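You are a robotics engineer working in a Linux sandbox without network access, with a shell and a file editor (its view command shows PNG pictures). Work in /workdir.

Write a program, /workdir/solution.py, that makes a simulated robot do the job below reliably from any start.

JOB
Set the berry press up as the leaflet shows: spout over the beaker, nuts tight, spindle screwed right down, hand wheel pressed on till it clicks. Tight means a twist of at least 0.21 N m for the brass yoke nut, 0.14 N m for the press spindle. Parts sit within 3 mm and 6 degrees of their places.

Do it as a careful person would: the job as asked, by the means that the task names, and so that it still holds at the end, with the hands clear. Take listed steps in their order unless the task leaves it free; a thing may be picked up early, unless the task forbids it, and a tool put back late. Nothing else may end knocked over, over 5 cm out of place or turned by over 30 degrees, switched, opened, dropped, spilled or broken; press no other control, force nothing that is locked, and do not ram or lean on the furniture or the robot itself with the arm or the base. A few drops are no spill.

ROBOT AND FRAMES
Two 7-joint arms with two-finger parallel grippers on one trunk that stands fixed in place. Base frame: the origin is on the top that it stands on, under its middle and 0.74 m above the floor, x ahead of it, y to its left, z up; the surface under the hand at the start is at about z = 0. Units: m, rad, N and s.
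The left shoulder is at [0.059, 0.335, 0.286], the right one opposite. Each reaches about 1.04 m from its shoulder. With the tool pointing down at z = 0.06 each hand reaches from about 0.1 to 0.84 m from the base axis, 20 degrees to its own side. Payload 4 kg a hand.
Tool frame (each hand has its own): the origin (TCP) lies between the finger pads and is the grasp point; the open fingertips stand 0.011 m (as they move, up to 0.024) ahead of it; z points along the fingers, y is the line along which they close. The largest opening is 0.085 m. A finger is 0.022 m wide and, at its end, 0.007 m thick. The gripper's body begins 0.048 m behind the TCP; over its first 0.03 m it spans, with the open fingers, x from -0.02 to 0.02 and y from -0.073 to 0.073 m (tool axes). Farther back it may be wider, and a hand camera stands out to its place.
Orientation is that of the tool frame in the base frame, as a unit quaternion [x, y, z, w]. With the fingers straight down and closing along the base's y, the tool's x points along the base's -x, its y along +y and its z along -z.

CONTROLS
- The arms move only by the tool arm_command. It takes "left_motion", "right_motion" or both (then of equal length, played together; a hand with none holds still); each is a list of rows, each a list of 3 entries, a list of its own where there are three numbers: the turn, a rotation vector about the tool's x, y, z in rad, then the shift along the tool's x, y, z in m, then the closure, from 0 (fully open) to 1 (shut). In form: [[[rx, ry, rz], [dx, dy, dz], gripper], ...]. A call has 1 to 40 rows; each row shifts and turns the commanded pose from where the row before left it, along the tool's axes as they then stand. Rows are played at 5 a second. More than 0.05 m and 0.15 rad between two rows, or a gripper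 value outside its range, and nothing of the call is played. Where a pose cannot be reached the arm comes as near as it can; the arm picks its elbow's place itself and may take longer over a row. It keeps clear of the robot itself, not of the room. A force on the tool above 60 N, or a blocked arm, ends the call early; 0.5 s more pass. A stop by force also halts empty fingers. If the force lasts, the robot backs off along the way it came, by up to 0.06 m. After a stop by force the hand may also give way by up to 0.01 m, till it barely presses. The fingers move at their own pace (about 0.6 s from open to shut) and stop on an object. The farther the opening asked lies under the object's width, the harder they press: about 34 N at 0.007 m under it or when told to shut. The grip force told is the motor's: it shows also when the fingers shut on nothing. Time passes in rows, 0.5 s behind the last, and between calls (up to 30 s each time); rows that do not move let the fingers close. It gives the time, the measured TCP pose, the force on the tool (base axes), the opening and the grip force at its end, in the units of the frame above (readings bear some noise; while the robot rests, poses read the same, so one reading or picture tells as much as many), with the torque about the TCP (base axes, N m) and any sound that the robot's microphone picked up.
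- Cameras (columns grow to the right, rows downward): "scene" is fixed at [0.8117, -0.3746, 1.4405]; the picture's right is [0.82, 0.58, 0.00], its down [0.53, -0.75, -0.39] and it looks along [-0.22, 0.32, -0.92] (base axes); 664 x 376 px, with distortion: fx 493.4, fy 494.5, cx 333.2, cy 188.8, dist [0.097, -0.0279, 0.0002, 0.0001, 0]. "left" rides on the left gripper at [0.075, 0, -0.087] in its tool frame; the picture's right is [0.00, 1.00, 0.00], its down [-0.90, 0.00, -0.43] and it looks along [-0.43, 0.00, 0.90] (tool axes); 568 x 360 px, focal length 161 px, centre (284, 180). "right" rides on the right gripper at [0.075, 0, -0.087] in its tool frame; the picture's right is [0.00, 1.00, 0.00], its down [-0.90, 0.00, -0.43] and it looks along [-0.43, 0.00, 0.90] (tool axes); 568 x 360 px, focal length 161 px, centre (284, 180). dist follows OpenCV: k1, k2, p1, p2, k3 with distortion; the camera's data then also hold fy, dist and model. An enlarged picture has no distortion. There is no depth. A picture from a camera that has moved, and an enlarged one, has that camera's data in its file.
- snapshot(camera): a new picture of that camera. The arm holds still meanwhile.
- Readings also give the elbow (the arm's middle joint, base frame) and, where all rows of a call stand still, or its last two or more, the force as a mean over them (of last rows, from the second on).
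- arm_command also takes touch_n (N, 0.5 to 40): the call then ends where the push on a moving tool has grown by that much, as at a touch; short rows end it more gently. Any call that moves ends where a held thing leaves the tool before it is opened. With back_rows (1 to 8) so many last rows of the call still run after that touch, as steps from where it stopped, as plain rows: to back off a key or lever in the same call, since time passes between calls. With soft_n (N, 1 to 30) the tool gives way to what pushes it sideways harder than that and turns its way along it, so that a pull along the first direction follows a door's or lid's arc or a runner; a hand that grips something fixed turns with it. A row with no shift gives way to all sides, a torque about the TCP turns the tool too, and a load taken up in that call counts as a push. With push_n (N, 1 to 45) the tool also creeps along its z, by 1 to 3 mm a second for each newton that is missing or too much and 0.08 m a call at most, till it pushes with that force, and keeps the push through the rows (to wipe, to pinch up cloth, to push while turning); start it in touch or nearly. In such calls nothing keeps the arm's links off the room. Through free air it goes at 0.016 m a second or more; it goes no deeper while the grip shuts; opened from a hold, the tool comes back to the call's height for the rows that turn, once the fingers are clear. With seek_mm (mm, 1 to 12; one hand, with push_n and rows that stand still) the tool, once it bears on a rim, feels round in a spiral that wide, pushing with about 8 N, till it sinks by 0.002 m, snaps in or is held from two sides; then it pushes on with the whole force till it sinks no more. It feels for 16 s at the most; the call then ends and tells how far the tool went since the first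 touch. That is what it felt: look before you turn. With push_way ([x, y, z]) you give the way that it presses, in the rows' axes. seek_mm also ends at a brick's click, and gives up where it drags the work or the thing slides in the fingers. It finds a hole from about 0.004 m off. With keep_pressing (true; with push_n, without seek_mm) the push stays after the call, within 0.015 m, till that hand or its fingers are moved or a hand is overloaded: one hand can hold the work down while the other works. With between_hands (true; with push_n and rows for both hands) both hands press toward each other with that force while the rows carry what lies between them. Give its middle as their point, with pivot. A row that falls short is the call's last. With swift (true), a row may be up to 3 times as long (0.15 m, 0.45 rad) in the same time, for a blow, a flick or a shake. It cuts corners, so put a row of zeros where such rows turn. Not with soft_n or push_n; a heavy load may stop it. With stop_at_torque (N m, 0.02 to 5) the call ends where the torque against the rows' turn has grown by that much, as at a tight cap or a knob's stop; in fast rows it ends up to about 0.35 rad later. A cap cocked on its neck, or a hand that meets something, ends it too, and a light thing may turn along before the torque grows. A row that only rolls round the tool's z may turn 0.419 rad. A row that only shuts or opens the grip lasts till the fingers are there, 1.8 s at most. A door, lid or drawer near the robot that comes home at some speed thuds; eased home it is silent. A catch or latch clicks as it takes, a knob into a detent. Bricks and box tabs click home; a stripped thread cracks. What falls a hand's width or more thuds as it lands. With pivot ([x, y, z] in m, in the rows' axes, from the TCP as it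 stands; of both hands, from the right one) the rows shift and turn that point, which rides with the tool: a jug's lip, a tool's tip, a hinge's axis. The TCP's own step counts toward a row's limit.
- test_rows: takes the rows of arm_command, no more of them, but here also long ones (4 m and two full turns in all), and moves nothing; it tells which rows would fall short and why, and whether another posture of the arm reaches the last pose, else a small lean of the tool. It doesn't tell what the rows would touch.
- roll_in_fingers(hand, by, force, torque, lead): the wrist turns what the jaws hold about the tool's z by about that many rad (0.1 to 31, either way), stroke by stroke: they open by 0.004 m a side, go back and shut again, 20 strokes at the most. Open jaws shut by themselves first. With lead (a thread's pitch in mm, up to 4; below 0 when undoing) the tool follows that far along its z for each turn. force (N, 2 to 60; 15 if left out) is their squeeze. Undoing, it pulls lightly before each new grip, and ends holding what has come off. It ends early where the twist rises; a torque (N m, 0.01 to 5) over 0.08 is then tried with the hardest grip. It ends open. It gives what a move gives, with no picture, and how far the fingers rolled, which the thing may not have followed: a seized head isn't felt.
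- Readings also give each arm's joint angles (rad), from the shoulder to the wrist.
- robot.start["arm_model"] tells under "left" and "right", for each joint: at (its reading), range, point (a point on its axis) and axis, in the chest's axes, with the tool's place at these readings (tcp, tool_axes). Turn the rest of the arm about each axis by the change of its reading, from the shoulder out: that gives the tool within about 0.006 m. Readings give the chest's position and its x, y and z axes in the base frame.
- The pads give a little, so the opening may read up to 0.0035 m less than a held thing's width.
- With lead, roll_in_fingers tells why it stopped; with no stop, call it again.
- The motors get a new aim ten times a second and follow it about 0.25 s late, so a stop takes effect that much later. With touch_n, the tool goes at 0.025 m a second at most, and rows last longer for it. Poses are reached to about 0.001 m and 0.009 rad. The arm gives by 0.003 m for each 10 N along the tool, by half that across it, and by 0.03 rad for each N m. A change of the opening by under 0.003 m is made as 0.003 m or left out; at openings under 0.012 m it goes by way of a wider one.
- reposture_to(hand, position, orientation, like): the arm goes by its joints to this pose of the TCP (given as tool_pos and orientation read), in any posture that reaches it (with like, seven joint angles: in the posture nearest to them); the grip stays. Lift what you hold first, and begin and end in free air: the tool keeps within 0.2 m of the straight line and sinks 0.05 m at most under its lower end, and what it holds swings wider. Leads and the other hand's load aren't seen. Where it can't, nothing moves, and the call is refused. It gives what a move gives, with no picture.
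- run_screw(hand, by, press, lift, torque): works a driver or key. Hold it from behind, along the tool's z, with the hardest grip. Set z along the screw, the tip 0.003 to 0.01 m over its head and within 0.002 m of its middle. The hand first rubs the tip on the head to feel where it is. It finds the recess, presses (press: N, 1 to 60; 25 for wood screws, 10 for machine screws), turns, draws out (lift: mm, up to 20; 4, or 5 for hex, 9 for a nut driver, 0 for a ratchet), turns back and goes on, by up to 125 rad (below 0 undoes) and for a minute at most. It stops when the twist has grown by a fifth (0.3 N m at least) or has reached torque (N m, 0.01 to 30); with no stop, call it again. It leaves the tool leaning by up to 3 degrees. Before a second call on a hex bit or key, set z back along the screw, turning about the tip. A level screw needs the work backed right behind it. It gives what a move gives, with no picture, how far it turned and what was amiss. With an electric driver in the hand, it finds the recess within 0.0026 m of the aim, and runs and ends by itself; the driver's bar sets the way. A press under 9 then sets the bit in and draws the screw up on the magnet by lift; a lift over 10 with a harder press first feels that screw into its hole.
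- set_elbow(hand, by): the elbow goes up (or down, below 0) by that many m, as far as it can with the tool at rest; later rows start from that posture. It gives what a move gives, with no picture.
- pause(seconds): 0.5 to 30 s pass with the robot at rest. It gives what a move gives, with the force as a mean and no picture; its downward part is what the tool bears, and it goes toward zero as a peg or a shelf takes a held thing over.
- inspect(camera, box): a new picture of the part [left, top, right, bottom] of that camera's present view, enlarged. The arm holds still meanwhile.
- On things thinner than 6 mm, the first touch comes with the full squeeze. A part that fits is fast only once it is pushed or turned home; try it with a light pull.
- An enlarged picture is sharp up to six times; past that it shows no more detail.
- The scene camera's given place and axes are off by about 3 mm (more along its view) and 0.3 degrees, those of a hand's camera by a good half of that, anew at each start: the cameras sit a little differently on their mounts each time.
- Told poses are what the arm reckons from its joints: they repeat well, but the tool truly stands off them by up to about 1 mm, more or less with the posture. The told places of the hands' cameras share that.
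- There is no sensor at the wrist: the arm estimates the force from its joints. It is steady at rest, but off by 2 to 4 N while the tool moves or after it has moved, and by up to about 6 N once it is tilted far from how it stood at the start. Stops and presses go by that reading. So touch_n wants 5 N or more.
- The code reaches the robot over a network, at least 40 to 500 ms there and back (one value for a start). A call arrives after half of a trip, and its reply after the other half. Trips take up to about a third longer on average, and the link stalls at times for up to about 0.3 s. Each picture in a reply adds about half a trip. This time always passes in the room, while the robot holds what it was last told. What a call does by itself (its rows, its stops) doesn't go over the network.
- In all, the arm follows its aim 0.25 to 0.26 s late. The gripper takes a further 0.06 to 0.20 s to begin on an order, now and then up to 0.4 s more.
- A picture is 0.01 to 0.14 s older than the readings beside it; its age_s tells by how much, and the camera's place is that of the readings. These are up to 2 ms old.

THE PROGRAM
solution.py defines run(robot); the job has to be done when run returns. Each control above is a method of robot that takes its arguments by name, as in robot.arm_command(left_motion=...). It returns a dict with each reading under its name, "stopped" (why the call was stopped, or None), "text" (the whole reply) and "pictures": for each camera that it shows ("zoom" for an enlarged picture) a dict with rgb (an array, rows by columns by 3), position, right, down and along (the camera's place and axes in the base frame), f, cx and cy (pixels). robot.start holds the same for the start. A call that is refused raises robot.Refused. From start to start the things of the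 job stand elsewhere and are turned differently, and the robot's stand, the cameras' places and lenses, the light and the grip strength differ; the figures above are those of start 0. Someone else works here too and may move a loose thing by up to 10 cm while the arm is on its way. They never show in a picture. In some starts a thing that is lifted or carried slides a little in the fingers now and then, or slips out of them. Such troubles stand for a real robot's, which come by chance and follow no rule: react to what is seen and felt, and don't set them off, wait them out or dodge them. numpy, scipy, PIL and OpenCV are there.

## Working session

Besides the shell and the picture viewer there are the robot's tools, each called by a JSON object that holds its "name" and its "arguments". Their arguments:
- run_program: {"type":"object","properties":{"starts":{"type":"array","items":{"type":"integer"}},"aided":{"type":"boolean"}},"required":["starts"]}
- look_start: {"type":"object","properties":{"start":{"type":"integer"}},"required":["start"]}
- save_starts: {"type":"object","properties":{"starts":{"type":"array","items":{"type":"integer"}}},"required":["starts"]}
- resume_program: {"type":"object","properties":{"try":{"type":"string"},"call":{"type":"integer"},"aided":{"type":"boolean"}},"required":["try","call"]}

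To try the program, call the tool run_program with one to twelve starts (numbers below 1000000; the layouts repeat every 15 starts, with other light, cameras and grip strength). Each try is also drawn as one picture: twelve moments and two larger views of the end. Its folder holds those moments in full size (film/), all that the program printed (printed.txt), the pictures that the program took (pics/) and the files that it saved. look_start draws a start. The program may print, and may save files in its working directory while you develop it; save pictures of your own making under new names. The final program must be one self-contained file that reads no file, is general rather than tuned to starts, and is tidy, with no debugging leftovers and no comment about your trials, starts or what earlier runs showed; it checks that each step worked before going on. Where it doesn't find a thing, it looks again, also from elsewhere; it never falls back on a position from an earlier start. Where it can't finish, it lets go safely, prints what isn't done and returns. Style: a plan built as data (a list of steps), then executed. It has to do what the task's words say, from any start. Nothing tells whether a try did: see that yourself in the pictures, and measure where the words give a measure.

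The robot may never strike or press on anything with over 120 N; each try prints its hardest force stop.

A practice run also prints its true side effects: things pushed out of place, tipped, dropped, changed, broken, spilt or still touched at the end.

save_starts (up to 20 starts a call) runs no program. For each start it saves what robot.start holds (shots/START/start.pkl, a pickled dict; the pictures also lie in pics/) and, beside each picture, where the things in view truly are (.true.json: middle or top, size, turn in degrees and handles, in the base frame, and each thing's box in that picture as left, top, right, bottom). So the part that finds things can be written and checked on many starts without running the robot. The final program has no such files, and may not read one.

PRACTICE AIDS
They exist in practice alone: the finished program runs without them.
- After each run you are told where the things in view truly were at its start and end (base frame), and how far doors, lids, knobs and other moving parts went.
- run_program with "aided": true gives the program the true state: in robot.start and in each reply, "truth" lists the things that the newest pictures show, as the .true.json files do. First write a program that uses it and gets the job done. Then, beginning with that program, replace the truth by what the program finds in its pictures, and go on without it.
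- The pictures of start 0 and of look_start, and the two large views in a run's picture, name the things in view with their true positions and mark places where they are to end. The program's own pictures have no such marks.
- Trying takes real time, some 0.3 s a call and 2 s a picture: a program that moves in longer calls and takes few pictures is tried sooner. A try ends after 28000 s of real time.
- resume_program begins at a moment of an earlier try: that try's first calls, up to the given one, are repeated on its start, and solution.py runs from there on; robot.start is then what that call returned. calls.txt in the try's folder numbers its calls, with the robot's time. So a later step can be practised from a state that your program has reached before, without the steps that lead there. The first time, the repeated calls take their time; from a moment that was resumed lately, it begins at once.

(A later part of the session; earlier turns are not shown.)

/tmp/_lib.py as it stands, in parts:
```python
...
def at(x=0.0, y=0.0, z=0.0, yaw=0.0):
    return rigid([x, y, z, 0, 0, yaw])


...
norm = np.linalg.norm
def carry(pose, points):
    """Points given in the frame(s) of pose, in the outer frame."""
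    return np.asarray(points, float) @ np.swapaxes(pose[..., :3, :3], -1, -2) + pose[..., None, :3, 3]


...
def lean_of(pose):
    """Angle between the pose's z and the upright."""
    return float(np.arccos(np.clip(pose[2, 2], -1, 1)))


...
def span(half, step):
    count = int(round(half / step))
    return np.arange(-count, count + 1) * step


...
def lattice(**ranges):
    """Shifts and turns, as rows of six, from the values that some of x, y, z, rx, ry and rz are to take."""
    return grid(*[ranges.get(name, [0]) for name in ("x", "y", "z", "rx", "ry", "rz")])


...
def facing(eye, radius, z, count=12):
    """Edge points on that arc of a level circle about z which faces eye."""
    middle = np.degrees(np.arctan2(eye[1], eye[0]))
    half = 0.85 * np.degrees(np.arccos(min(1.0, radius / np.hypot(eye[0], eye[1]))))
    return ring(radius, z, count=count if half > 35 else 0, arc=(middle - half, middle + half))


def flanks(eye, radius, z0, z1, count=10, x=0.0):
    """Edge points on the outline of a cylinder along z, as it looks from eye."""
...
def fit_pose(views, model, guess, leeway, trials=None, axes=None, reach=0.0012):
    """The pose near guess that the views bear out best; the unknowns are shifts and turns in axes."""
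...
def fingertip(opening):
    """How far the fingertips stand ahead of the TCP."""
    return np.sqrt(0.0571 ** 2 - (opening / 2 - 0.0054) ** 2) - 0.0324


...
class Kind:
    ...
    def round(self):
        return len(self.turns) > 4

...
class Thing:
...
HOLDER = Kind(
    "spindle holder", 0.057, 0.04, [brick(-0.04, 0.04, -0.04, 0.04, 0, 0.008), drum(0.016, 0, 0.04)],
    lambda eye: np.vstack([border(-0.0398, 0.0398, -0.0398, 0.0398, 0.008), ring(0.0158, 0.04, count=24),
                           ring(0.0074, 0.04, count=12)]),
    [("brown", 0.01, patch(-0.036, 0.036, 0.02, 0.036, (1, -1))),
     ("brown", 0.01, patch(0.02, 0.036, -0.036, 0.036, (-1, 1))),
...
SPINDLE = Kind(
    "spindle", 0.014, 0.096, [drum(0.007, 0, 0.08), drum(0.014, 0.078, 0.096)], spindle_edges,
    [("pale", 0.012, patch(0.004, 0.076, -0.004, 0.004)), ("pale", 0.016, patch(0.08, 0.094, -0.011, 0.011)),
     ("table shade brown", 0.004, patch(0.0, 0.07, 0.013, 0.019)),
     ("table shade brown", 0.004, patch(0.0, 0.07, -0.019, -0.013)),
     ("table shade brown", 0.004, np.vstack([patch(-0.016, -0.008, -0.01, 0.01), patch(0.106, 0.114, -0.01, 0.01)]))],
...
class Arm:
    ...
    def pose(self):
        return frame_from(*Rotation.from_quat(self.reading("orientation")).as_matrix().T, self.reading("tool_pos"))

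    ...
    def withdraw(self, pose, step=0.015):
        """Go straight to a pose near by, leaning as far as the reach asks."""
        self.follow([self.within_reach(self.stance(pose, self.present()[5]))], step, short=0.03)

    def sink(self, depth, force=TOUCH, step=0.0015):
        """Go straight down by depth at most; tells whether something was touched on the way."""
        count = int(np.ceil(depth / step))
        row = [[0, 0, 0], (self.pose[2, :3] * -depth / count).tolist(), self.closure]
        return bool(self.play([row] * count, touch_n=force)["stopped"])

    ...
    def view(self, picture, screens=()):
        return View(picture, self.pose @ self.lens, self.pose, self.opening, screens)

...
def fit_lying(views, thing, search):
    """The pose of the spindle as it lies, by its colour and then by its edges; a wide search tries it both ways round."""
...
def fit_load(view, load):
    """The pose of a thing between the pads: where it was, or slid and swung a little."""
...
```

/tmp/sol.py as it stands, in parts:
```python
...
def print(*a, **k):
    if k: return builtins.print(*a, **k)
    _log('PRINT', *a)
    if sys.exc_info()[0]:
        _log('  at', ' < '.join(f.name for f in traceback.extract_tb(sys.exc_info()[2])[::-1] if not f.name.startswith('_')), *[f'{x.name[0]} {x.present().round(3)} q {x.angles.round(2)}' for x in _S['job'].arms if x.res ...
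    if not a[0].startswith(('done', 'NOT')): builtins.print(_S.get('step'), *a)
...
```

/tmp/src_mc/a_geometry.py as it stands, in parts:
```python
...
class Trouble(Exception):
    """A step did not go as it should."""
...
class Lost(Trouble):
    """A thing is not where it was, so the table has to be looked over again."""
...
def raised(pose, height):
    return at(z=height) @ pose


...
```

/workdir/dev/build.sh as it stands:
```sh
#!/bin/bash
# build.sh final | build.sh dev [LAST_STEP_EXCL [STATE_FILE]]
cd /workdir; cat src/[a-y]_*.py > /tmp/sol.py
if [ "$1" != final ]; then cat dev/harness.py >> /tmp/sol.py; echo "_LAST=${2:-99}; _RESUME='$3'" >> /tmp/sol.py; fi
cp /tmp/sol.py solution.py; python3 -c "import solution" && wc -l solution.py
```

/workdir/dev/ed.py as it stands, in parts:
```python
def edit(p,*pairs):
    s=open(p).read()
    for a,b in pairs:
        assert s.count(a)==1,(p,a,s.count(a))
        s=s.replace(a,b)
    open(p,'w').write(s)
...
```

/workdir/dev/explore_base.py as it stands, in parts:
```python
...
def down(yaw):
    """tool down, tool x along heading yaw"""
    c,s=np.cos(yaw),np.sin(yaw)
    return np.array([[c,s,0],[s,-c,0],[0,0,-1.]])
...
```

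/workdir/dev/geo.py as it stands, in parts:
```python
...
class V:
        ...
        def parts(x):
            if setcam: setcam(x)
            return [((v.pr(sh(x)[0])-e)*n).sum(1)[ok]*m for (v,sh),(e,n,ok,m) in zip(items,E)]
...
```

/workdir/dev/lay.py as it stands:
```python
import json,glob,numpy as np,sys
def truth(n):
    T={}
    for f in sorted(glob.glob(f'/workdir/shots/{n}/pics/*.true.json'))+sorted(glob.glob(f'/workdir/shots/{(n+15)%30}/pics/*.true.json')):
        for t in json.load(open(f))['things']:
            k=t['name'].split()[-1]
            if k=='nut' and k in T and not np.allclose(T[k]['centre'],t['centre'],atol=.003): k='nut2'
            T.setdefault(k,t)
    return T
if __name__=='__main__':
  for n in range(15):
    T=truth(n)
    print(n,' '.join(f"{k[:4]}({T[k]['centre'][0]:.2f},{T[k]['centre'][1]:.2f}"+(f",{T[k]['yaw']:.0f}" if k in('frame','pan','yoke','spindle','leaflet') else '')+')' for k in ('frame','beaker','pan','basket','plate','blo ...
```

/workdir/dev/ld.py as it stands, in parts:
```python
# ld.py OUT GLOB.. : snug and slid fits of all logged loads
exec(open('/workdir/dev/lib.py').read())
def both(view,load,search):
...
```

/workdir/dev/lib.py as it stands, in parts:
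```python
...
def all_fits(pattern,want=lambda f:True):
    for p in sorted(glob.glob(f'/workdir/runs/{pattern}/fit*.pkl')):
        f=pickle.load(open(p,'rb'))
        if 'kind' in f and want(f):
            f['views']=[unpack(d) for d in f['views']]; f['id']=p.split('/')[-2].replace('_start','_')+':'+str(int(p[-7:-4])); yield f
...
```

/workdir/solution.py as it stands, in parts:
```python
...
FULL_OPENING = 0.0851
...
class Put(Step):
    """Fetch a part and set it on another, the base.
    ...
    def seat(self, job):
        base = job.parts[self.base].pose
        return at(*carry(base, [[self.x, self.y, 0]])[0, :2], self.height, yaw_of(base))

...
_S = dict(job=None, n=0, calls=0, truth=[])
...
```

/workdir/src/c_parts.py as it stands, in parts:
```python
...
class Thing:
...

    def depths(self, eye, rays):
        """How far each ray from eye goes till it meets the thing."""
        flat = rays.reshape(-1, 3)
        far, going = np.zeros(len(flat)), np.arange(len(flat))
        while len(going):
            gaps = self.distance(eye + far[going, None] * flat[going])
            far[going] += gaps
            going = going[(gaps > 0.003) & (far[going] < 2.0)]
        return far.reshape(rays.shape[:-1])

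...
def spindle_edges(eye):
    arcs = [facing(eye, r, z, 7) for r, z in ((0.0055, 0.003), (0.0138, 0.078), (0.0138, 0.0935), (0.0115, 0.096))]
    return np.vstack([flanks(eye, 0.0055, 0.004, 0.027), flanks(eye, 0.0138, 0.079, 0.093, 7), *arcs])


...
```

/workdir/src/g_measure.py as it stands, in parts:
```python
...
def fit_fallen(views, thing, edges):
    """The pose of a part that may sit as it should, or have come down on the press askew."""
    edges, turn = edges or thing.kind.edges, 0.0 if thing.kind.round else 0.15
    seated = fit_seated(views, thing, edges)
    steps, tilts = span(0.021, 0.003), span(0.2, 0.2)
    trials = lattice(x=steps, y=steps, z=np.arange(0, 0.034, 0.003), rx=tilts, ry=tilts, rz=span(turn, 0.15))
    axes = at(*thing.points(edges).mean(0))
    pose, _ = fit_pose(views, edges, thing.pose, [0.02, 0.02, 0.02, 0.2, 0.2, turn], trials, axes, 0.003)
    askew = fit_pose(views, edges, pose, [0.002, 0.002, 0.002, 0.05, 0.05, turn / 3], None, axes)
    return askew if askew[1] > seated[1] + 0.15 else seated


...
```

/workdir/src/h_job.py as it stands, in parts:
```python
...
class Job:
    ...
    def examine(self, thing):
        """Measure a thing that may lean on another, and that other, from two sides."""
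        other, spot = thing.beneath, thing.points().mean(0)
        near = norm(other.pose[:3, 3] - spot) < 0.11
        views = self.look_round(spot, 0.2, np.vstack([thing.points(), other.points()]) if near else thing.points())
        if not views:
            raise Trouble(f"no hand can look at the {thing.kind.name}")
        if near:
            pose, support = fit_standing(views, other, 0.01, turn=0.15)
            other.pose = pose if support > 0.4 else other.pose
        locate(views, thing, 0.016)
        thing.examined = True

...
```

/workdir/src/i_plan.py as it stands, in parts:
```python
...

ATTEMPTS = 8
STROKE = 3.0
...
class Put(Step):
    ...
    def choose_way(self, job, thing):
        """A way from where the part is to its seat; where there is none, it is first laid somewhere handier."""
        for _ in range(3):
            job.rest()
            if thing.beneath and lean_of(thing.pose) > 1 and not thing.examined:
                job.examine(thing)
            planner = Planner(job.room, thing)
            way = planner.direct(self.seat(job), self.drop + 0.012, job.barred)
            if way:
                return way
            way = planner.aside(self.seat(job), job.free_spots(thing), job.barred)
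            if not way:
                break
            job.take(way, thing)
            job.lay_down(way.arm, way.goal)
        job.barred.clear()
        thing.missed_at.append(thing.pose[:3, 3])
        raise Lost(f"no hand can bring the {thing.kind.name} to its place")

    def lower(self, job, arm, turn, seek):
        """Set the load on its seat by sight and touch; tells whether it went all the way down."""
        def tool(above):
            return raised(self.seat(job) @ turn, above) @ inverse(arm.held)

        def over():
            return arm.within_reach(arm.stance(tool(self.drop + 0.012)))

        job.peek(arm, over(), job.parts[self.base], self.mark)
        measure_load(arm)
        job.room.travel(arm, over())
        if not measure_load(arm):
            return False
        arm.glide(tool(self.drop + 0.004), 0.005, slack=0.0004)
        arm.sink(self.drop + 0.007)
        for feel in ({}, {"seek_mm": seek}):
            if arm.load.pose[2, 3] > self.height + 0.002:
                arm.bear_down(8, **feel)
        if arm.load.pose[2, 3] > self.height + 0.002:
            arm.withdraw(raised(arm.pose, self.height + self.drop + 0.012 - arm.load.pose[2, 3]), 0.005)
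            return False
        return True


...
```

View /tmp/m.png

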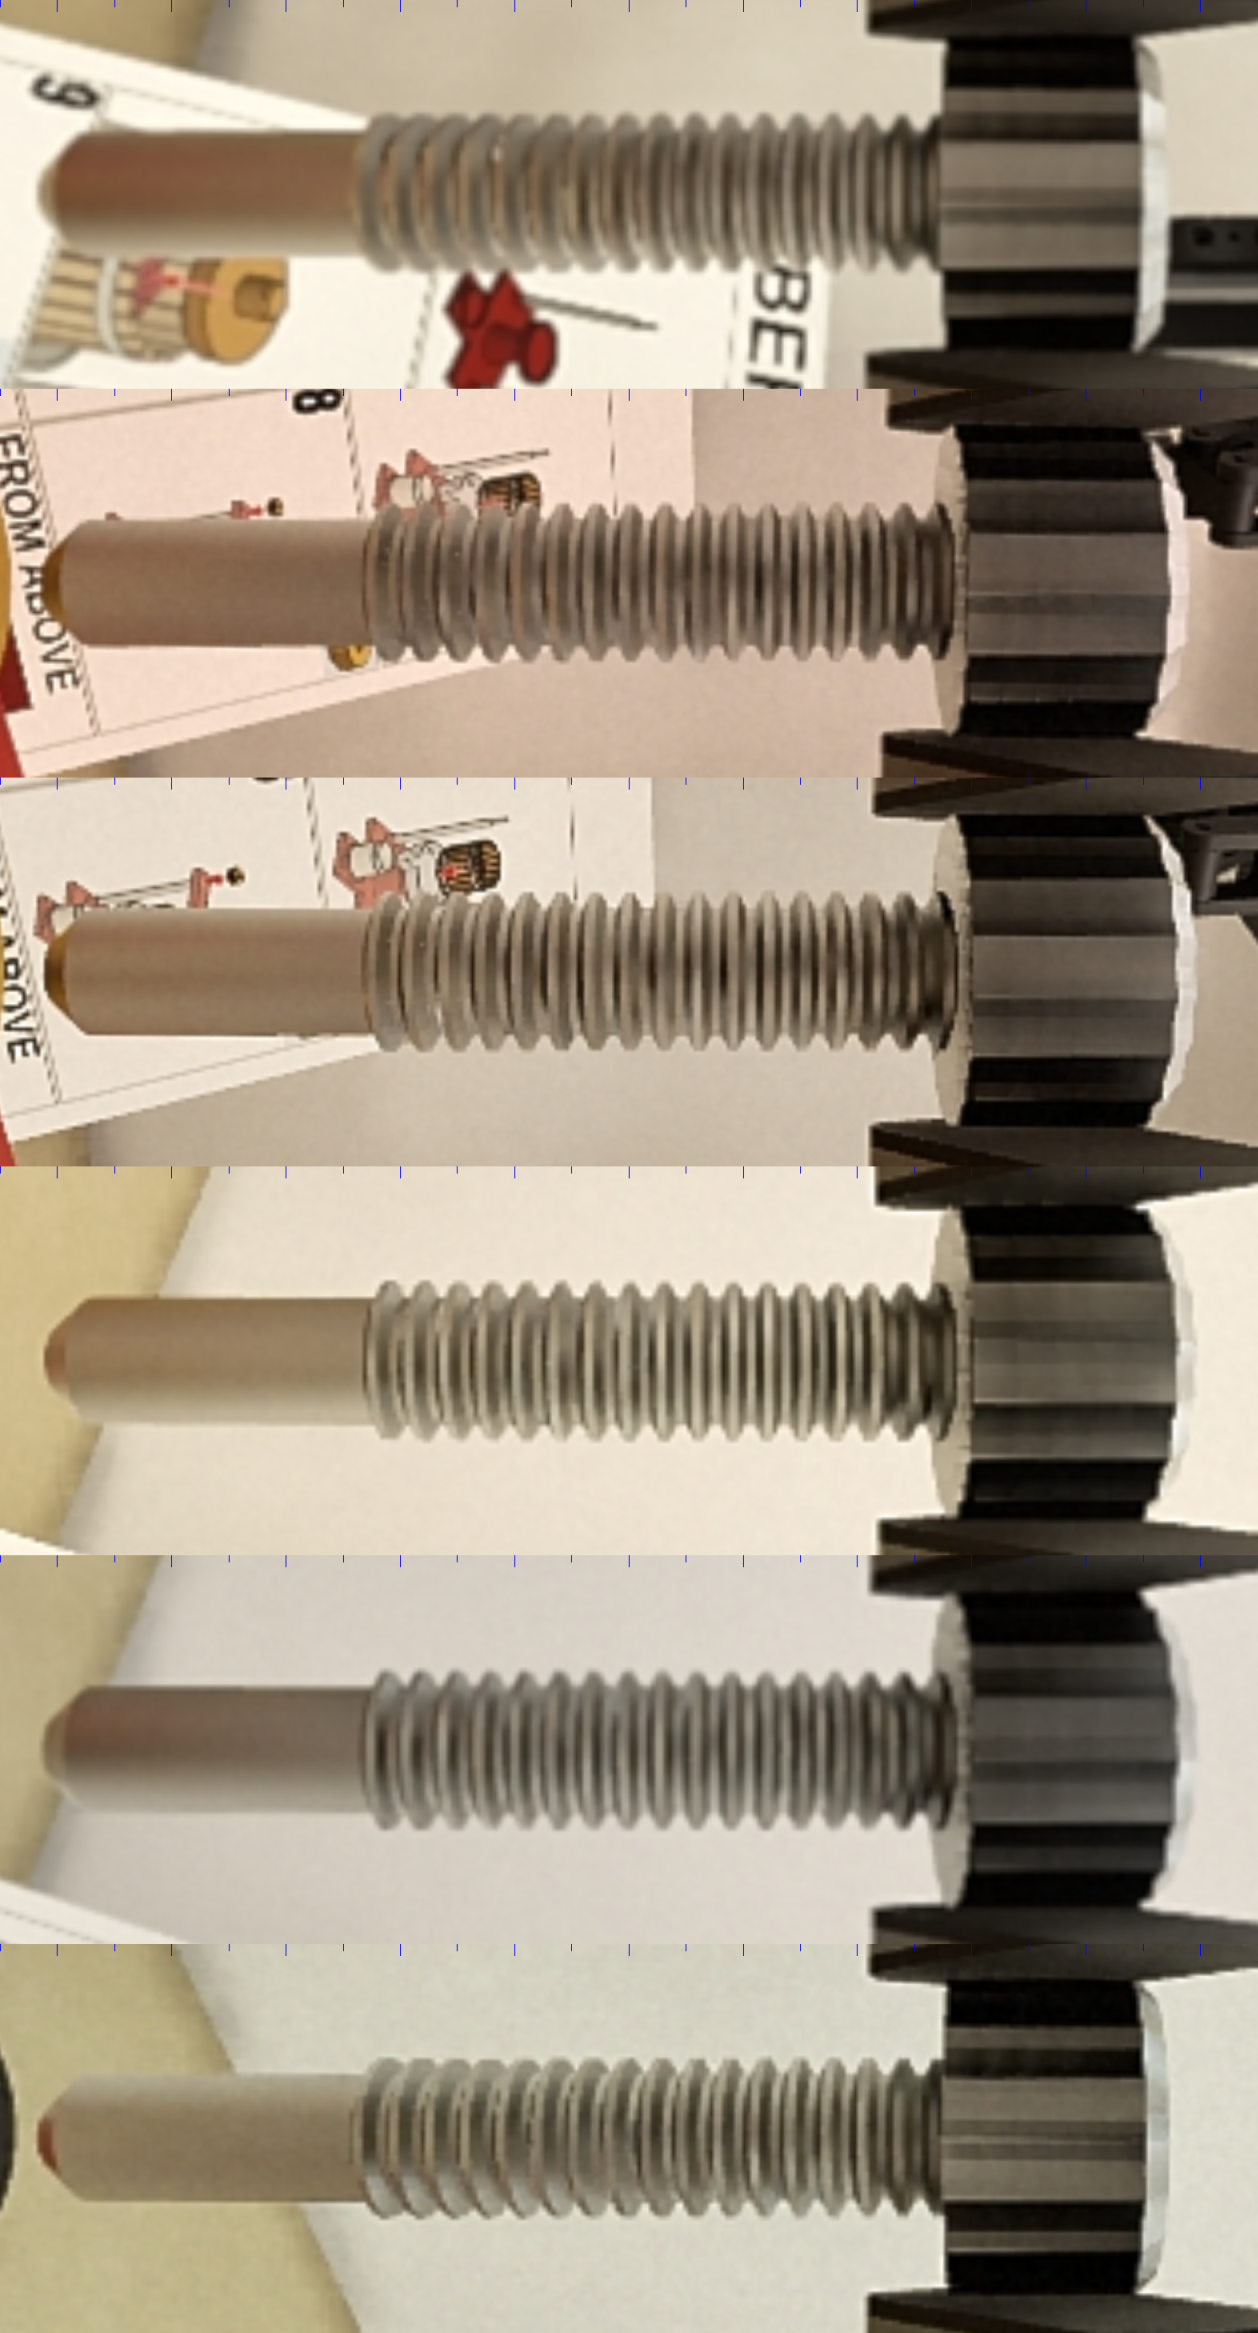

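```bash
cd /workdir; cat > /tmp/t4.py <<'E'
exec(open('/workdir/dev/lib.py').read())
import time
F=[f for pat in ('025_*','028_*','029_*','031_*','035_*') for f in all_fits(pat,lambda f:f['tag']=='load' and f['kind']=='SPINDLE') if lean_of(f['guess'])<1]
def model(arcs,nfl=10):
    return lambda eye: np.vstack([flanks(eye, 0.0055, 0.004, 0.026,nfl), flanks(eye, 0.0138, 0.079, 0.093, 7), *[facing(eye,r,z,n) for r,z,n in arcs]])
base=[(0.0055, 0.003,7), (0.0138, 0.078,7), (0.0138, 0.0935,7), (0.0115, 0.096,7)]
M={'old':spindle_edges,
   'new':model(base+[(0.003,0,5),(0.0055,0.0277,7)]),
   'new2':model([(0.0055, 0.003,5), (0.0138, 0.078,14), (0.0138, 0.0935,9), (0.0115, 0.096,7),(0.003,0,5),(0.0055,0.0277,7)],12)}
def fl(view,load,edges,fine):
    pads = view.tool @ at(z=fingertip(view.opening) - 0.008)
    snug = fit_pose([view], edges, load.pose, [0.001, 0.0004, 0.0004, 0.005, 0.01, 0.01], lattice(x=span(0.002, 0.001)), pads)
    steps = span(0.012, 0.001)
    slid = fit_pose([view], edges, snug[0] if snug[1] > 0.4 else load.pose,[0.004, 0.0004, 0.004, 0.02, 0.08, 0.02],
                    lattice(x=steps, z=steps[::2 if not fine else 1], ry=span(0.2, 0.04 if not fine else .02)), pads)
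    return snug,slid
out={}
for name in sys.argv[1:]:
  for fine in (0,1):
    t0=time.time(); R=[]
    for f in F:
        t=[t for t in f['truth'] if t['name']=='press spindle']
        if not t: continue
        t=t[0]; r=fl(f['views'][0],Thing(SPINDLE,f['guess']),M[name],fine)
        R.append((f['id'],t['tilt'],[(s,np.degrees(lean_of(p)),1000*(carry(p,[[0,0,.048]])[0]-t['centre'])) for p,s in r]))
    pickle.dump(R,open(f'/tmp/sp_{name}_{fine}.pkl','wb')); print(name,fine,time.time()-t0,flush=True)
E
(python3 /tmp/t4.py old new2 &  python3 /tmp/t4.py new; wait)
cat > /tmp/t5.py <<'E'
import pickle,glob,numpy as np
np.set_printoptions(precision=1,suppress=True)
for p in sorted(glob.glob('/tmp/sp_*.pkl')):
    R=pickle.load(open(p,'rb'))
    for m in (.08,.04):
        ch=[(i,t,r[1] if r[1][0]>r[0][0]+m else r[0]) for i,t,r in R]
        e=np.array([np.linalg.norm(c[2]) for *_,c in ch]); dt=np.array([abs(c[1]-t) for _,t,c in ch]); s=np.array([c[0] for *_,c in ch])
        print(p,m,len(R),'sup %.2f min %.2f err mean %.2f max %.1f  tilt mean %.2f max %.1f'%(s.mean(),s.min(),e.mean(),e.max(),dt.mean(),dt.max()),[(i,t,round(c[0],2),round(c[1],1),round(float(np.linalg.norm(c[2])),1)) for i,t,c in ch if abs(c[1]-t)>1.4 or np.linalg.norm(c[2])>2.2])
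E
python3 /tmp/t5.py
```

```text
old 0 5.922513723373413
new 0 6.786940097808838
old 1 7.538381338119507
new 1 9.58329725265503
new2 0 5.1533496379852295
new2 1 10.13862919807434
/tmp/sp_new2_0.pkl 0.08 102 sup 0.72 min 0.52 err mean 0.90 max 2.7  tilt mean 0.52 max 1.8 [('031_86:71', 3, 0.71, np.float64(1.2), 1.2), ('035_102:62', 1, 0.59, np.float64(2.1), 2.7), ('035_110:77', 1, 0.68, np.float64(0.3), 2.3)]
/tmp/sp_new2_0.pkl 0.04 102 sup 0.73 min 0.55 err mean 0.99 max 3.3  tilt mean 0.53 max 1.8 [('028_72:62', 1, 0.73, np.float64(1.3), 2.7), ('028_72:63', 1, 0.78, np.float64(2.5), 3.3), ('028_80:64', 0, 0.75, np.float64(1.4), 2.4), ('029_95:64', 1, 0.61, np.float64(0.9), 2.7), ('031_86:71', 3, 0.71, np.float64(1.2), 1.2), ('035_102:62', 1, 0.59, np.float64(2.1), 2.7), ('035_110:76', 2, 0.56, np.float64(1.1), 2.4), ('035_110:77', 1, 0.68, np.float64(0.3), 2.3)]
/tmp/sp_new2_1.pkl 0.08 102 sup 0.73 min 0.52 err mean 0.90 max 2.9  tilt mean 0.52 max 1.8 [('028_72:62', 1, 0.75, np.float64(1.3), 2.9), ('031_86:71', 3, 0.71, np.float64(1.2), 1.2), ('035_102:62', 1, 0.59, np.float64(2.1), 2.7), ('035_110:77', 1, 0.68, np.float64(0.3), 2.3)]
/tmp/sp_new2_1.pkl 0.04 102 sup 0.73 min 0.55 err mean 1.02 max 3.3  tilt mean 0.52 max 1.8 [('028_72:62', 1, 0.75, np.float64(1.3), 2.9), ('028_72:63', 1, 0.78, np.float64(2.5), 3.3), ('028_80:64', 0, 0.75, np.float64(1.4), 2.4), ('031_27:68', 1, 0.68, np.float64(1.7), 2.7), ('031_86:71', 3, 0.71, np.float64(1.2), 1.2), ('031_94:65', 0, 0.75, np.float64(0.1), 2.3), ('035_102:62', 1, 0.59, np.float64(2.1), 2.7), ('035_110:76', 2, 0.58, np.float64(1.1), 2.5), ('035_110:77', 1, 0.68, np.float64(0.3), 2.3)]
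/tmp/sp_new_0.pkl 0.08 102 sup 0.70 min 0.51 err mean 0.87 max 2.3  tilt mean 0.53 max 1.6 [('028_71:73', 2, 0.8, np.float64(0.6), 0.4), ('031_86:71', 3, 0.62, np.float64(1.4), 0.6), ('035_110:76', 2, 0.55, np.float64(0.5), 1.8), ('035_110:77', 1, 0.67, np.float64(0.2), 2.3)]
/tmp/sp_new_0.pkl 0.04 102 sup 0.71 min 0.51 err mean 0.91 max 3.1  tilt mean 0.53 max 1.8 [('028_71:73', 2, 0.8, np.float64(0.6), 0.4), ('029_95:64', 1, 0.66, np.float64(1.3), 3.1), ('031_86:71', 3, 0.7, np.float64(1.2), 1.2), ('035_110:76', 2, 0.6, np.float64(0.8), 3.0), ('035_110:77', 1, 0.67, np.float64(0.2), 2.3)]
/tmp/sp_new_1.pkl 0.08 102 sup 0.70 min 0.51 err mean 0.88 max 2.3  tilt mean 0.53 max 1.6 [('028_71:73', 2, 0.8, np.float64(0.6), 0.4), ('031_86:71', 3, 0.62, np.float64(1.4), 0.6), ('035_110:76', 2, 0.55, np.float64(0.5), 1.8), ('035_110:77', 1, 0.67, np.float64(0.2), 2.3)]
/tmp/sp_new_1.pkl 0.04 102 sup 0.71 min 0.51 err mean 0.90 max 3.1  tilt mean 0.54 max 1.8 [('028_71:73', 2, 0.8, np.float64(0.6), 0.4), ('029_95:64', 1, 0.66, np.float64(1.3), 3.1), ('031_86:71', 3, 0.7, np.float64(1.2), 1.2), ('035_110:76', 2, 0.55, np.float64(0.5), 1.8), ('035_110:77', 1, 0.67, np.float64(0.2), 2.3)]
/tmp/sp_old_0.pkl 0.08 102 sup 0.75 min 0.48 err mean 0.90 max 4.0  tilt mean 0.63 max 3.1 [('028_71:73', 2, 0.82, np.float64(0.4), 0.3), ('035_100:69', 4, 0.68, np.float64(0.9), 2.1), ('035_100:70', 3, 0.48, np.float64(0.4), 2.9), ('035_102:62', 1, 0.58, np.float64(2.9), 4.0), ('035_110:76', 2, 0.71, np.float64(0.9), 2.5)]
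/tmp/sp_old_0.pkl 0.04 102 sup 0.76 min 0.52 err mean 1.03 max 4.0  tilt mean 0.59 max 1.9 [('028_71:73', 2, 0.82, np.float64(0.4), 0.3), ('028_72:63', 1, 0.77, np.float64(2.3), 3.3), ('029_90:65', 1, 0.75, np.float64(0.9), 2.4), ('029_95:64', 1, 0.74, np.float64(1.5), 2.9), ('035_100:69', 4, 0.75, np.float64(3.3), 2.3), ('035_102:62', 1, 0.58, np.float64(2.9), 4.0), ('035_103:66', 1, 0.72, np.float64(1.8), 2.5), ('035_110:76', 2, 0.71, np.float64(0.9), 2.5)]
/tmp/sp_old_1.pkl 0.08 102 sup 0.75 min 0.48 err mean 0.94 max 4.0  tilt mean 0.65 max 3.1 [('025_60:78', 5, 0.84, np.float64(3.3), 1.9), ('028_71:73', 2, 0.82, np.float64(0.4), 0.3), ('028_72:63', 1, 0.79, np.float64(2.3), 3.3), ('035_100:69', 4, 0.68, np.float64(0.9), 2.1), ('035_100:70', 3, 0.48, np.float64(0.4), 2.9), ('035_102:62', 1, 0.58, np.float64(2.9), 4.0), ('035_110:76', 2, 0.57, np.float64(0.3), 1.7)]
/tmp/sp_old_1.pkl 0.04 102 sup 0.76 min 0.48 err mean 1.01 max 4.0  tilt mean 0.62 max 2.6 [('025_60:78', 5, 0.84, np.float64(3.3), 1.9), ('028_71:73', 2, 0.82, np.float64(0.4), 0.3), ('028_72:63', 1, 0.79, np.float64(2.3), 3.3), ('029_95:64', 1, 0.74, np.float64(1.5), 2.9), ('035_100:69', 4, 0.75, np.float64(3.3), 2.3), ('035_100:70', 3, 0.48, np.float64(0.4), 2.9), ('035_102:62', 1, 0.58, np.float64(2.9), 4.0), ('035_103:66', 1, 0.72, np.float64(1.8), 2.5), ('035_110:76', 2, 0.57, np.float64(0.3), 1.7)]
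```

```bash
cd /workdir; cat > /tmp/t6.py <<'E'
import glob,re,numpy as np,collections
H={0:.015,1:.078,2:.089,3:.139,4:.151,5:.2,6:.2235,8:.2235,10:.195,12:.263}
D=collections.defaultdict(list)
for p in sorted(glob.glob('/workdir/runs/0[23][1589]_start*/log.txt')):
    if p.split('/')[-2][:3] not in ('025','028','029','031','035'): continue
    st=None
    for l in open(p):
        m=re.search(r'STEP (\d+)',l)
        if m: st=int(m[1])
        m=re.search(r'sank hit=(\w+) z ([-\d.]+)',l)
        if m: hit=m[1]=='True'; zs=float(m[2])
        m=re.search(r'let go at z ([-\d.]+) F \[(.*)\]',l)
        if m and st in H and abs(float(m[1])-H[st])<.007: D[st].append((hit,(zs-H[st])*1000,(float(m[1])-H[st])*1000,float(m[2].split()[2])))
for k,v in sorted(D.items()):
    v=np.array(v,float); print(k,len(v),'hit %.2f'%v[:,0].mean(),'sank',np.percentile(v[:,1],[0,10,50,90,100]).round(1),'letgo',np.percentile(v[:,2],[0,10,50,90,100]).round(1),'F',np.percentile(v[:,3],[0,50,100]).round(1))
E
python3 /tmp/t6.py
```

```text
0 57 hit 0.65 sank [-2.6 -0.6  0.1  0.7  2.2] letgo [-2.6 -0.6  0.1  0.7  1.8] F [-1.1  1.3  5.6]
1 57 hit 0.56 sank [-1.6 -1.1 -0.2  0.6  4.5] letgo [-1.6 -1.1 -0.2  0.5  1.6] F [-2.7  0.6  5.9]
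2 57 hit 0.65 sank [-1.1 -0.9  0.1  0.5  8.3] letgo [-1.1 -0.9  0.1  0.5  1. ] F [-3.3 -0.4  4.8]
3 57 hit 0.79 sank [-0.4 -0.3  0.2  0.9  1.4] letgo [-0.4 -0.3  0.2  0.9  1.4] F [-0.8  1.7  8. ]
4 57 hit 0.49 sank [-0.8 -0.6  0.2  1.3 12.9] letgo [-0.8 -0.6  0.1  1.1  1.7] F [-0.5  2.9  6.1]
5 54 hit 0.93 sank [-1.2 -0.3  0.5  0.9  3.2] letgo [-1.2 -0.3  0.5  0.9  1.7] F [-4.4 -1.   5.4]
6 54 hit 0.94 sank [0.1 0.7 1.1 1.7 6.6] letgo [-2.6  0.6  1.1  1.6  2. ] F [-1.3  0.8  3.8]
8 51 hit 0.98 sank [0.4 0.6 1.2 1.7 3.9] letgo [-1.6  0.6  1.2  1.5  2. ] F [-2.5  0.5  7.7]
10 51 hit 0.76 sank [-2.  -0.7 -0.3  0.1  1.2] letgo [-2.  -0.7 -0.3  0.1  1.2] F [-4.2  0.6  4.8]
12 50 hit 0.42 sank [-1.2 -0.2  0.3  0.9 11.9] letgo [-1.2 -0.2  0.3  0.8  1.4] F [-1.7  2.8  5.9]
```

```bash
cd /workdir; grep -H -B1 -A1 "slipped out" runs/0{23,25,28,29,31,35}_start*/log.txt | grep -v "^--" | sed 's#runs/##; s#/log.txt##' | cut -c1-250 | grep -v PRINT | sed 's/ q \[.*//' | cut -c1-230
```

```text
025_start60-[141  236.8]   said arm_command l stopped in row 6 (left hand): the held thing left the tool F [0.3, -1.3, 1.6] z 0.1119
025_start60-[141  238.3]   at call < play < follow < withdraw < take < do < carry_out l [ 0.37  -0.214  0.112 -0.    -0.007 -1.047]
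025_start60-[428 1074.3]   said arm_command r stopped in row 8 (right hand): the held thing left the tool F [0.6, -1.2, -0.4] z 0.2877
025_start60-[428 1076.6]   at call < play < follow < travel < peek < lower < <genexpr> < do < carry_out r [ 0.496 -0.261  0.288 -0.001 -0.334  0.667]
025_start65-[252  574.0]   said arm_command r heard: thud | stopped in row 6 (right hand): the held thing left the tool F [-2.8, 0.6, 0.7] z 0.2161
025_start65-[252  575.7]   at call < play < follow < travel < peek < lower < <genexpr> < do < carry_out r [ 0.342  0.004  0.216 -0.002  0.047  2.099]
025_start66-[232  375.9]   said arm_command r stopped in row 5 (right hand): the held thing left the tool F [0.4, -0.5, -1.7] z 0.1686
025_start66-[232  377.5]   at call < play < follow < travel < peek < lower < <genexpr> < do < carry_out r [ 0.234  0.116  0.169 -0.002 -0.177  1.645]
028_start76-[307  851.2]   said arm_command l heard: thud | stopped in row 15 (left hand): the held thing left the tool F [-1.0, -0.8, -1.6] z 0.1216
028_start76-[307  854.8]   at call < play < follow < withdraw < take < choose_way < do < carry_out l [ 0.714  0.109  0.122  0.002 -0.211 -0.819]
029_start74-[ 90  169.6]   said arm_command l stopped in row 6 (left hand): the held thing left the tool F [1.0, 0.5, -3.2] z 0.0716
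029_start74-[ 90  171.3]   at call < play < follow < withdraw < take < do < carry_out l [ 0.584  0.271  0.072  0.001 -0.007  1.578]
029_start92-[211  367.7]   said arm_command l stopped in row 12 (left hand): the held thing left the tool F [0.4, -0.5, 0.2] z 0.1023
029_start92-[211  370.5]   at call < play < follow < withdraw < take < do < carry_out l [ 0.635  0.106  0.102 -0.001 -0.004 -0.263]
029_start97-[128  212.4]   said arm_command r stopped in row 14 (right hand): the held thing left the tool F [2.4, 0.0, -1.1] z 0.1269
029_start97-[128  215.6]   at call < play < follow < withdraw < take < do < carry_out r [ 0.749 -0.201  0.127  0.003 -0.053  0.257]
031_start45-[476 1060.5]   said arm_command l stopped in row 6 (left hand): the held thing left the tool F [-1.0, -0.8, 0.5] z 0.0641
031_start45-[476 1062.0]   at call < play < follow < withdraw < take < choose_way < do < carry_out l [ 0.728  0.14   0.064  0.004 -0.112 -0.424]
031_start86-[375  731.9]   said arm_command l stopped in row 5 (left hand): the held thing left the tool F [1.8, 2.9, -0.2] z 0.0587
031_start86-[375  733.3]   at call < play < follow < withdraw < take < do < carry_out l [ 0.729  0.086  0.059  0.005  0.003 -1.043]
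035_start100-[321  677.1]   said arm_command l stopped in row 9 (left hand): the held thing left the tool F [-1.8, 0.4, 0.0] z 0.0848
035_start100-[321  679.4]   at call < play < follow < withdraw < take < do < carry_out l [ 0.485 -0.164  0.085 -0.001  0.002 -1.31 ]
035_start106-[155  294.5]   said arm_command r heard: thud | stopped in row 15 (right hand): the held thing left the tool F [-0.5, -0.6, -2.9] z 0.1277
035_start106-[155  298.4]   at call < play < follow < withdraw < take < do < carry_out r [ 0.74  -0.153  0.128  0.001 -0.055  0.259]
035_start106-[472 1147.8]   said arm_command l stopped in row 5 (left hand): the held thing left the tool F [2.1, -0.9, -0.8] z 0.2081
035_start106-[472 1149.9]   at call < play < follow < travel < lay_down < choose_way < do < carry_out l [ 0.712  0.109  0.208  0.006 -0.209 -0.824]
035_start110-[213  379.0]   said arm_command r stopped in row 6 (right hand): the held thing left the tool F [0.3, 0.2, -0.3] z 0.0625
035_start110-[213  380.7]   at call < play < follow < withdraw < take < do < carry_out r [0.412 0.122 0.062 0.003 0.001 1.044]
035_start110-[263  467.7]   said arm_command r heard: thud | stopped in row 4 (right hand): the held thing left the tool F [0.5, 0.6, -0.5] z 0.1934
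035_start110-[263  469.6]   at call < play < follow < travel < peek < lower < <genexpr> < do < carry_out r [ 0.434  0.086  0.193 -0.001  0.003  0.758]
035_start110-[417  869.5]   said arm_command r heard: thud | stopped in row 21 (right hand): the held thing left the tool F [1.6, -1.3, -1.3] z 0.27
035_start110-[417  874.6]   at call < play < follow < travel < peek < lower < <genexpr> < do < carry_out r [ 0.344 -0.004  0.27  -0.001  0.055  0.326]
035_start111-[171  275.9]   said arm_command r stopped in row 6 (right hand): the held thing left the tool F [0.8, 1.3, -0.6] z 0.0694
035_start111-[171  277.3]   at call < play < follow < withdraw < take < do < carry_out r [ 0.615 -0.159  0.069 -0.006 -0.001  0.263]
035_start111-[549 1140.8]   said arm_command r stopped in row 6 (right hand): the held thing left the tool F [2.5, -0.3, -1.8] z 0.0626
035_start111-[549 1142.3]   at call < play < follow < withdraw < take < do < carry_out r [ 0.532 -0.253  0.063 -0.006 -0.685  1.592]
035_start111-[606 1230.7]   said arm_command r stopped in row 15 (right hand): the held thing left the tool F [0.1, 0.9, -2.7] z 0.1205
035_start111-[606 1234.0]   at call < play < follow < withdraw < take < do < carry_out r [ 0.533 -0.255  0.12   0.003 -0.684  1.604]
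035_start111-[661 1319.2]   said arm_command r stopped in row 7 (right hand): the held thing left the tool F [0.3, 1.8, -2.9] z 0.069
035_start111-[661 1320.9]   at call < play < follow < withdraw < take < do < carry_out r [ 0.528 -0.287  0.069 -0.    -0.679  1.533]
```

```bash
cd /workdir; cat > /tmp/e.py <<'E'
exec(open('/workdir/dev/ed.py').read())
edit('src/c_parts.py',('''    arcs = [facing(eye, r, z, 7) for r, z in ((0.0055, 0.003), (0.0138, 0.078), (0.0138, 0.0935), (0.0115, 0.096))]
    return np.vstack([flanks(eye, 0.0055, 0.004, 0.027), flanks(eye, 0.0138, 0.079, 0.093, 7), *arcs])
''','''    circles = (0.0055, 0.003), (0.0055, 0.0277), (0.0138, 0.078), (0.0138, 0.0935), (0.0115, 0.096)
    return np.vstack([flanks(eye, 0.0055, 0.004, 0.026), flanks(eye, 0.0138, 0.079, 0.093, 7),
                      facing(eye, 0.003, 0.0, 5), *[facing(eye, radius, z, 7) for radius, z in circles]])
'''))
edit('src/g_measure.py',('z=np.arange(0, 0.034, 0.003)','z=np.arange(-0.015, 0.034, 0.003)'))
edit('src/i_plan.py',('''tells whether it went all the way down."""''','''tells whether it came to rest at the right height."""'''),
('''        arm.sink(self.drop + 0.007)
''','''        arm.sink(self.drop + 0.012)
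'''),
('''        if arm.load.pose[2, 3] > self.height + 0.002:
            arm.withdraw(raised(arm.pose, self.height + self.drop + 0.012 - arm.load.pose[2, 3]), 0.005)
            return False
        return True
''','''        proud = arm.load.pose[2, 3] - self.height
        if -0.005 < proud <= 0.002:
            return True
        arm.withdraw(raised(arm.pose, self.drop + 0.012 - proud), 0.005)
        return False
'''),
('''        thing.missed_at.append(thing.pose[:3, 3])
        raise Lost(f"no hand can bring the {thing.kind.name} to its place")''','''        raise thing.missed(f"no hand can bring the {thing.kind.name} to its place")'''),
('ATTEMPTS = 8','ATTEMPTS = 10'))
edit('src/g_measure.py',('''        thing.missed_at.append(thing.pose[:3, 3])
        raise Lost(f"the {thing.kind.name} is not where it was seen")''','''        raise thing.missed(f"the {thing.kind.name} is not where it was seen")'''))
edit('src/h_job.py',('''raise Trouble(f"no hand can look at the {thing.kind.name}")''','''raise thing.missed(f"no hand can look at the {thing.kind.name}")'''))
edit('src/c_parts.py',('''    def depths(self, eye, rays):''','''    def missed(self, words):
        """Note that it was sought here in vain; gives the trouble to raise."""
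        self.missed_at.append(self.pose[:3, 3])
        return Lost(words)

    def depths(self, eye, rays):'''))
E
python3 /tmp/e.py; cat src/a_geometry.py; cat dev/stat.py
```

```text
"""Set up the berry press as its leaflet shows.

PLAN, at the end of the file, lists the steps; run() carries them out. The parts are found by
their colours in a survey of the table, measured by their edges from close by, measured again in
the fingers, set down by touch and looked at once more before the next step begins.

A pose is a 4 x 4 matrix in the base frame. A part's origin is the foot of its axis, with z up.
"""
import itertools
from contextlib import suppress
from dataclasses import dataclass, field, replace
from functools import cached_property

import cv2
import numpy as np
from scipy.ndimage import gaussian_filter1d
from scipy.spatial.transform import Rotation

UP = np.array([0.0, 0.0, 1.0])


class Trouble(Exception):
    """A step did not go as it should."""


class NoRoute(Trouble):
    """An arm cannot get to where it is wanted; it has not moved."""


class Lost(Trouble):
    """A thing is not where it was, so the table has to be looked over again."""


# ---------------------------------------------------------------------------------------------
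# Geometry
# ---------------------------------------------------------------------------------------------

def rigid(six):
    """Pose(s) from a shift and a rotation vector."""
    six = np.asarray(six, float)
    flat = six.reshape(-1, 6)
    poses = np.tile(np.eye(4), (len(flat), 1, 1))
    poses[:, :3, :3] = Rotation.from_rotvec(flat[:, 3:]).as_matrix()
    poses[:, :3, 3] = flat[:, :3]
    return poses.reshape(six.shape[:-1] + (4, 4))


def at(x=0.0, y=0.0, z=0.0, yaw=0.0):
    return rigid([x, y, z, 0, 0, yaw])


def frame_from(x_axis, y_axis, z_axis, origin):
    return np.vstack([np.column_stack([x_axis, y_axis, z_axis, origin]), [0, 0, 0, 1]])


def pitched(angle):
    return rigid([0, 0, 0, 0, angle, 0])


DOWN = np.diag([1.0, -1.0, -1.0, 1.0])
inverse = np.linalg.inv
norm = np.linalg.norm


def carry(pose, points):
    """Points given in the frame(s) of pose, in the outer frame."""
    return np.asarray(points, float) @ np.swapaxes(pose[..., :3, :3], -1, -2) + pose[..., None, :3, 3]


def raised(pose, height):
    return at(z=height) @ pose


def level(pose, height):
    """The pose, brought up or down to a height."""
    return raised(pose, height - pose[2, 3])


def turn_of(pose):
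    return Rotation.from_matrix(pose[..., :3, :3]).as_rotvec()


def yaw_of(pose):
    return np.arctan2(pose[..., 1, 0], pose[..., 0, 0])


def lean_of(pose):
    """Angle between the pose's z and the upright."""
    return float(np.arccos(np.clip(pose[2, 2], -1, 1)))


def wrap(angle):
    return (angle + np.pi) % (2 * np.pi) - np.pi


def span(half, step):
    count = int(round(half / step))
    return np.arange(-count, count + 1) * step


def grid(*axes):
    return np.stack(np.meshgrid(*axes, indexing="ij"), -1).reshape(-1, len(axes)).astype(float)


def lattice(**ranges):
    """Shifts and turns, as rows of six, from the values that some of x, y, z, rx, ry and rz are to take."""
    return grid(*[ranges.get(name, [0]) for name in ("x", "y", "z", "rx", "ry", "rz")])


def outside(*gaps):
    """Signed distance to a solid, from the signed gaps to its faces."""
    gaps = np.array(gaps)
    return norm(np.maximum(gaps, 0), axis=0) + np.minimum(gaps.max(0), 0)


def drum(radius, z0, z1, x=0.0, y=0.0, bore=-1.0):
    """Signed distance to a cylinder, or a tube, along z."""
    def distance(p):
        r = np.hypot(p[..., 0] - x, p[..., 1] - y)
        return outside(np.maximum(r - radius, bore - r), np.maximum(z0 - p[..., 2], p[..., 2] - z1))
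    return distance


def brick(x0, x1, y0, y1, z0, z1):
    """Signed distance to a box."""
    def distance(p):
        return outside(*np.moveaxis(np.maximum([x0, y0, z0] - p, p - [x1, y1, z1]), -1, 0))
    return distance


def rod(start, end, radius):
    """Signed distance to a rod with round ends."""
    def distance(p):
        share = np.clip((p - start) @ (end - start) / (norm(end - start) ** 2 + 1e-12), 0, 1)
        return norm(p - start - share[..., None] * (end - start), axis=-1) - radius
    return distance


import re,sys,glob,collections,numpy as np
S=collections.defaultdict(list)
for p in sorted(glob.glob(f'/workdir/runs/{sys.argv[1]}/log.txt')):
    n=p.split('start')[1].split('/')[0]; step=-1
    for l in open(p):
        m=re.search(r'STEP (\d+)',l)
        if m: step=int(m[1])
        m=re.search(r'fit(\d+) (\w+) (.*?) s=([-\d.]+) moved.*?(?:err \[(.*?)\](?: yaw ([-\d.]+))?|$)',l)
        if m:
            e=np.array(m[5].split(),float) if m[5] else np.zeros(3)
            S[m[2]+' '+m[3]+(f' @{step}' if m[2]=='peek' else '')].append((float(m[4]),np.hypot(*e[:2]),abs(float(m[6] or 0)),f'{n}:{m[1]}'))
        m=re.search(r'fit(\d+) load (.*?) ok=(\w+).*?off \[(.*?)\] \[(.*?)\]',l)
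        if m:
            o=np.array(m[4].split(),float); r=np.array(m[5].split(),float)
            if m[3]!='True' or abs(o).max()>3 or abs(r).max()>5: print(n,l.strip()[:170])
        if 'seek' in l or 'felt' in l or 'spiral' in l or 'crack' in l or 'leant' in l: print(n,step,l.strip()[:230])
for k,v in sorted(S.items()):
    s=sorted(v); e=sorted(v,key=lambda x:-x[1])
    print(f'{k:34s} n={len(v):3d} med {s[len(s)//2][0]:.2f} low',' '.join(f'{x[0]:.2f}({x[3]})' for x in s[:3]),'| err',' '.join(f'{x[1]:.1f}({x[3]})' for x in e[:2]),'yaw %.1f'%max(x[2] for x in v))
```

```bash
cd /workdir; cat > /tmp/t7.py <<'E'
exec(open('/workdir/dev/lib.py').read())
R=[]
for pat in sys.argv[1:]:
  for f in all_fits(pat,lambda f:f['kind']=='SPINDLE' and f['tag'] in('fit_lying','load')):
    t=[t for t in f['truth'] if t['name']=='press spindle']; h=[t for t in f['truth'] if t['name']=='spindle holder']
    if not t or lean_of(f['guess'])<1: continue
    th=Thing(SPINDLE,f['guess'])
    if f['tag']=='load': p,s=fit_load(f['views'][0],th)
    else:
        if f['support']<.42: continue
        th.beneath=Thing(HOLDER,at(*h[0]['centre'][:2],0,np.radians(h[0]['yaw'])) if h else at(x=9))
        if not h: continue
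        p,s=fit_lying(f['views'],th,.016 if len(f['views'])>1 else .006)
    e=lambda p:1000*norm(carry(p,[[0,0,.048]])[0]-t[0]['centre'])
    R.append((f['tag']=='load',e(f['pose']),e(p),s))
R=np.array(R)
for k in (0,1):
    r=R[R[:,0]==k]; print(k,len(r),'old',np.percentile(r[:,1],[50,90,100]).round(2),'new',np.percentile(r[:,2],[50,90,100]).round(2),'sup',np.percentile(r[:,3],[0,10,50]).round(2))
E
(python3 /tmp/t7.py '031_*' & python3 /tmp/t7.py '035_*'; wait)
python3 - <<'E'
import pickle
s=pickle.load(open('/workdir/runs/035_start100/state10.pkl','rb')); print(s['calls'],s['parts']['spindle'],s['parts']['yoke'])
E
dev/build.sh dev 99 /workdir/runs/035_start100/state10.pkl
```

```text
0 43 old [0.88 1.5  1.74] new [0.89 1.4  1.86] sup [0.55 0.64 0.77]
1 6 old [0.72 1.19 1.33] new [0.83 1.71 2.09] sup [0.63 0.63 0.71]
0 51 old [1.03 1.53 2.59] new [1.03 1.59 2.64] sup [0.58 0.63 0.7 ]
1 8 old [1.17 1.66 1.73] new [1.17 1.67 1.73] sup [0.59 0.61 0.7 ]
452 (array([[-7.01639990e-03,  9.99263013e-01,  3.77385832e-02,
         6.69233895e-01],
       [-1.81691821e-01, -3.83852722e-02,  9.82606052e-01,
         1.31480458e-02],
       [ 9.83330490e-01,  3.75650776e-05,  1.81827243e-01,
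         4.71965401e-03],
       [ 0.00000000e+00,  0.00000000e+00,  0.00000000e+00,
         1.00000000e+00]]), False, False) (array([[ 0.99839501, -0.05663394,  0.        ,  0.51223527],
       [ 0.05663394,  0.99839501,  0.        ,  0.00785684],
       [ 0.        ,  0.        ,  1.        ,  0.2       ],
       [ 0.        ,  0.        ,  0.        ,  1.        ]]), True, False)
2201 solution.py
```

```bash
cd /workdir; cat >> solution.py <<'E'
_do=Put.do
def _d(s,job):
    if not _S.get('once'):
        _S['once']=1; job.parts['spindle'].pose=s.seat(job); job.arms[0].closure=1-job.arms[0].opening/FULL_OPENING; raise Lost('test')
    return _do(s,job)
Put.do=_d
E
sed -n 1,3p runs/035_start100/calls.txt | cut -c1-200; sed -n 515,520p runs/035_start100/calls.txt | cut -c1-160
```

```text
1 7.1 s reposture_to
2 7.3 s test_rows
3 13.8 s arm_command
515 1184.3 s arm_command
516 1185.6 s arm_command
517 1188.4 s arm_command
518 1188.6 s inspect
519 1189.0 s test_rows
520 1195.9 s arm_command
```

{"name": "resume_program", "arguments": {"try": "035_start100", "call": 518, "aided": true}}

```text
start 100: the program ran to its end; ended at 1746 s after 340 calls; force stops 0; side effects: none; picture: runs/036_start100/film.png
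truly, at the start (base frame, m): berry press frame middle [0.514, -0.025, 0.116], turned 4.0 degrees; juice beaker middle [0.349, -0.14, 0.028], turned -137.0 degrees; juice pan middle [0.221, -0.022, 0.016], turned 86.0 degrees; currant basket middle [0.618, -0.205, 0.038], turned -20.0 degrees; press plate middle [0.774, -0.167, 0.014], turned 32.0 degrees; pressure block middle [0.53, 0.133, 0.015], turned 95.0 degrees; press yoke middle [0.219, 0.109, 0.011], turned 2.0 degrees; brass yoke nut middle [0.485, -0.163, 0.009], turned -136.0 degrees; brass yoke nut middle [0.371, -0.055, 0.009], turned 167.0 degrees; press spindle middle [0.673, 0.061, 0.015], turned -47.0 degrees; black hand wheel middle [0.925, 0.043, 0.014], turned -74.0 degrees; press leaflet middle [0.462, 0.296, 0.133], turned 1.0 degrees
truly, at the end (base frame, m): berry press frame middle [0.514, -0.025, 0.116], turned 4.0 degrees; juice beaker middle [0.518, -0.078, 0.042], turned -149.0 degrees; juice pan middle [0.513, -0.004, 0.094], turned 2.0 degrees; currant basket middle [0.512, 0.01, 0.127], turned -17.0 degrees; press plate middle [0.512, 0.009, 0.153], turned 51.0 degrees; pressure block middle [0.513, 0.009, 0.166], turned 99.0 degrees; press yoke middle [0.512, 0.009, 0.211], turned 3.0 degrees; brass yoke nut middle [0.434, 0.005, 0.224], turned -156.0 degrees; brass yoke nut middle [0.59, 0.014, 0.224], turned -138.0 degrees; press spindle middle [0.512, 0.009, 0.229], turned -75.0 degrees; black hand wheel middle [0.925, 0.043, 0.014], turned -74.0 degrees; press leaflet middle [0.462, 0.296, 0.133], turned 1.0 degrees
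10   test
10   the spindle is not where it was seen
10   the spindle is not where it was seen
10   the spindle is not where it was seen
10   the spindle is not where it was seen
10   no hand can look at the spindle
10   no hand can look at the spindle
10   no hand can look at the spindle
10   the spindle is not where it was seen
10   the spindle is not where it was seen
10 stopped: 10 attempts failed
```

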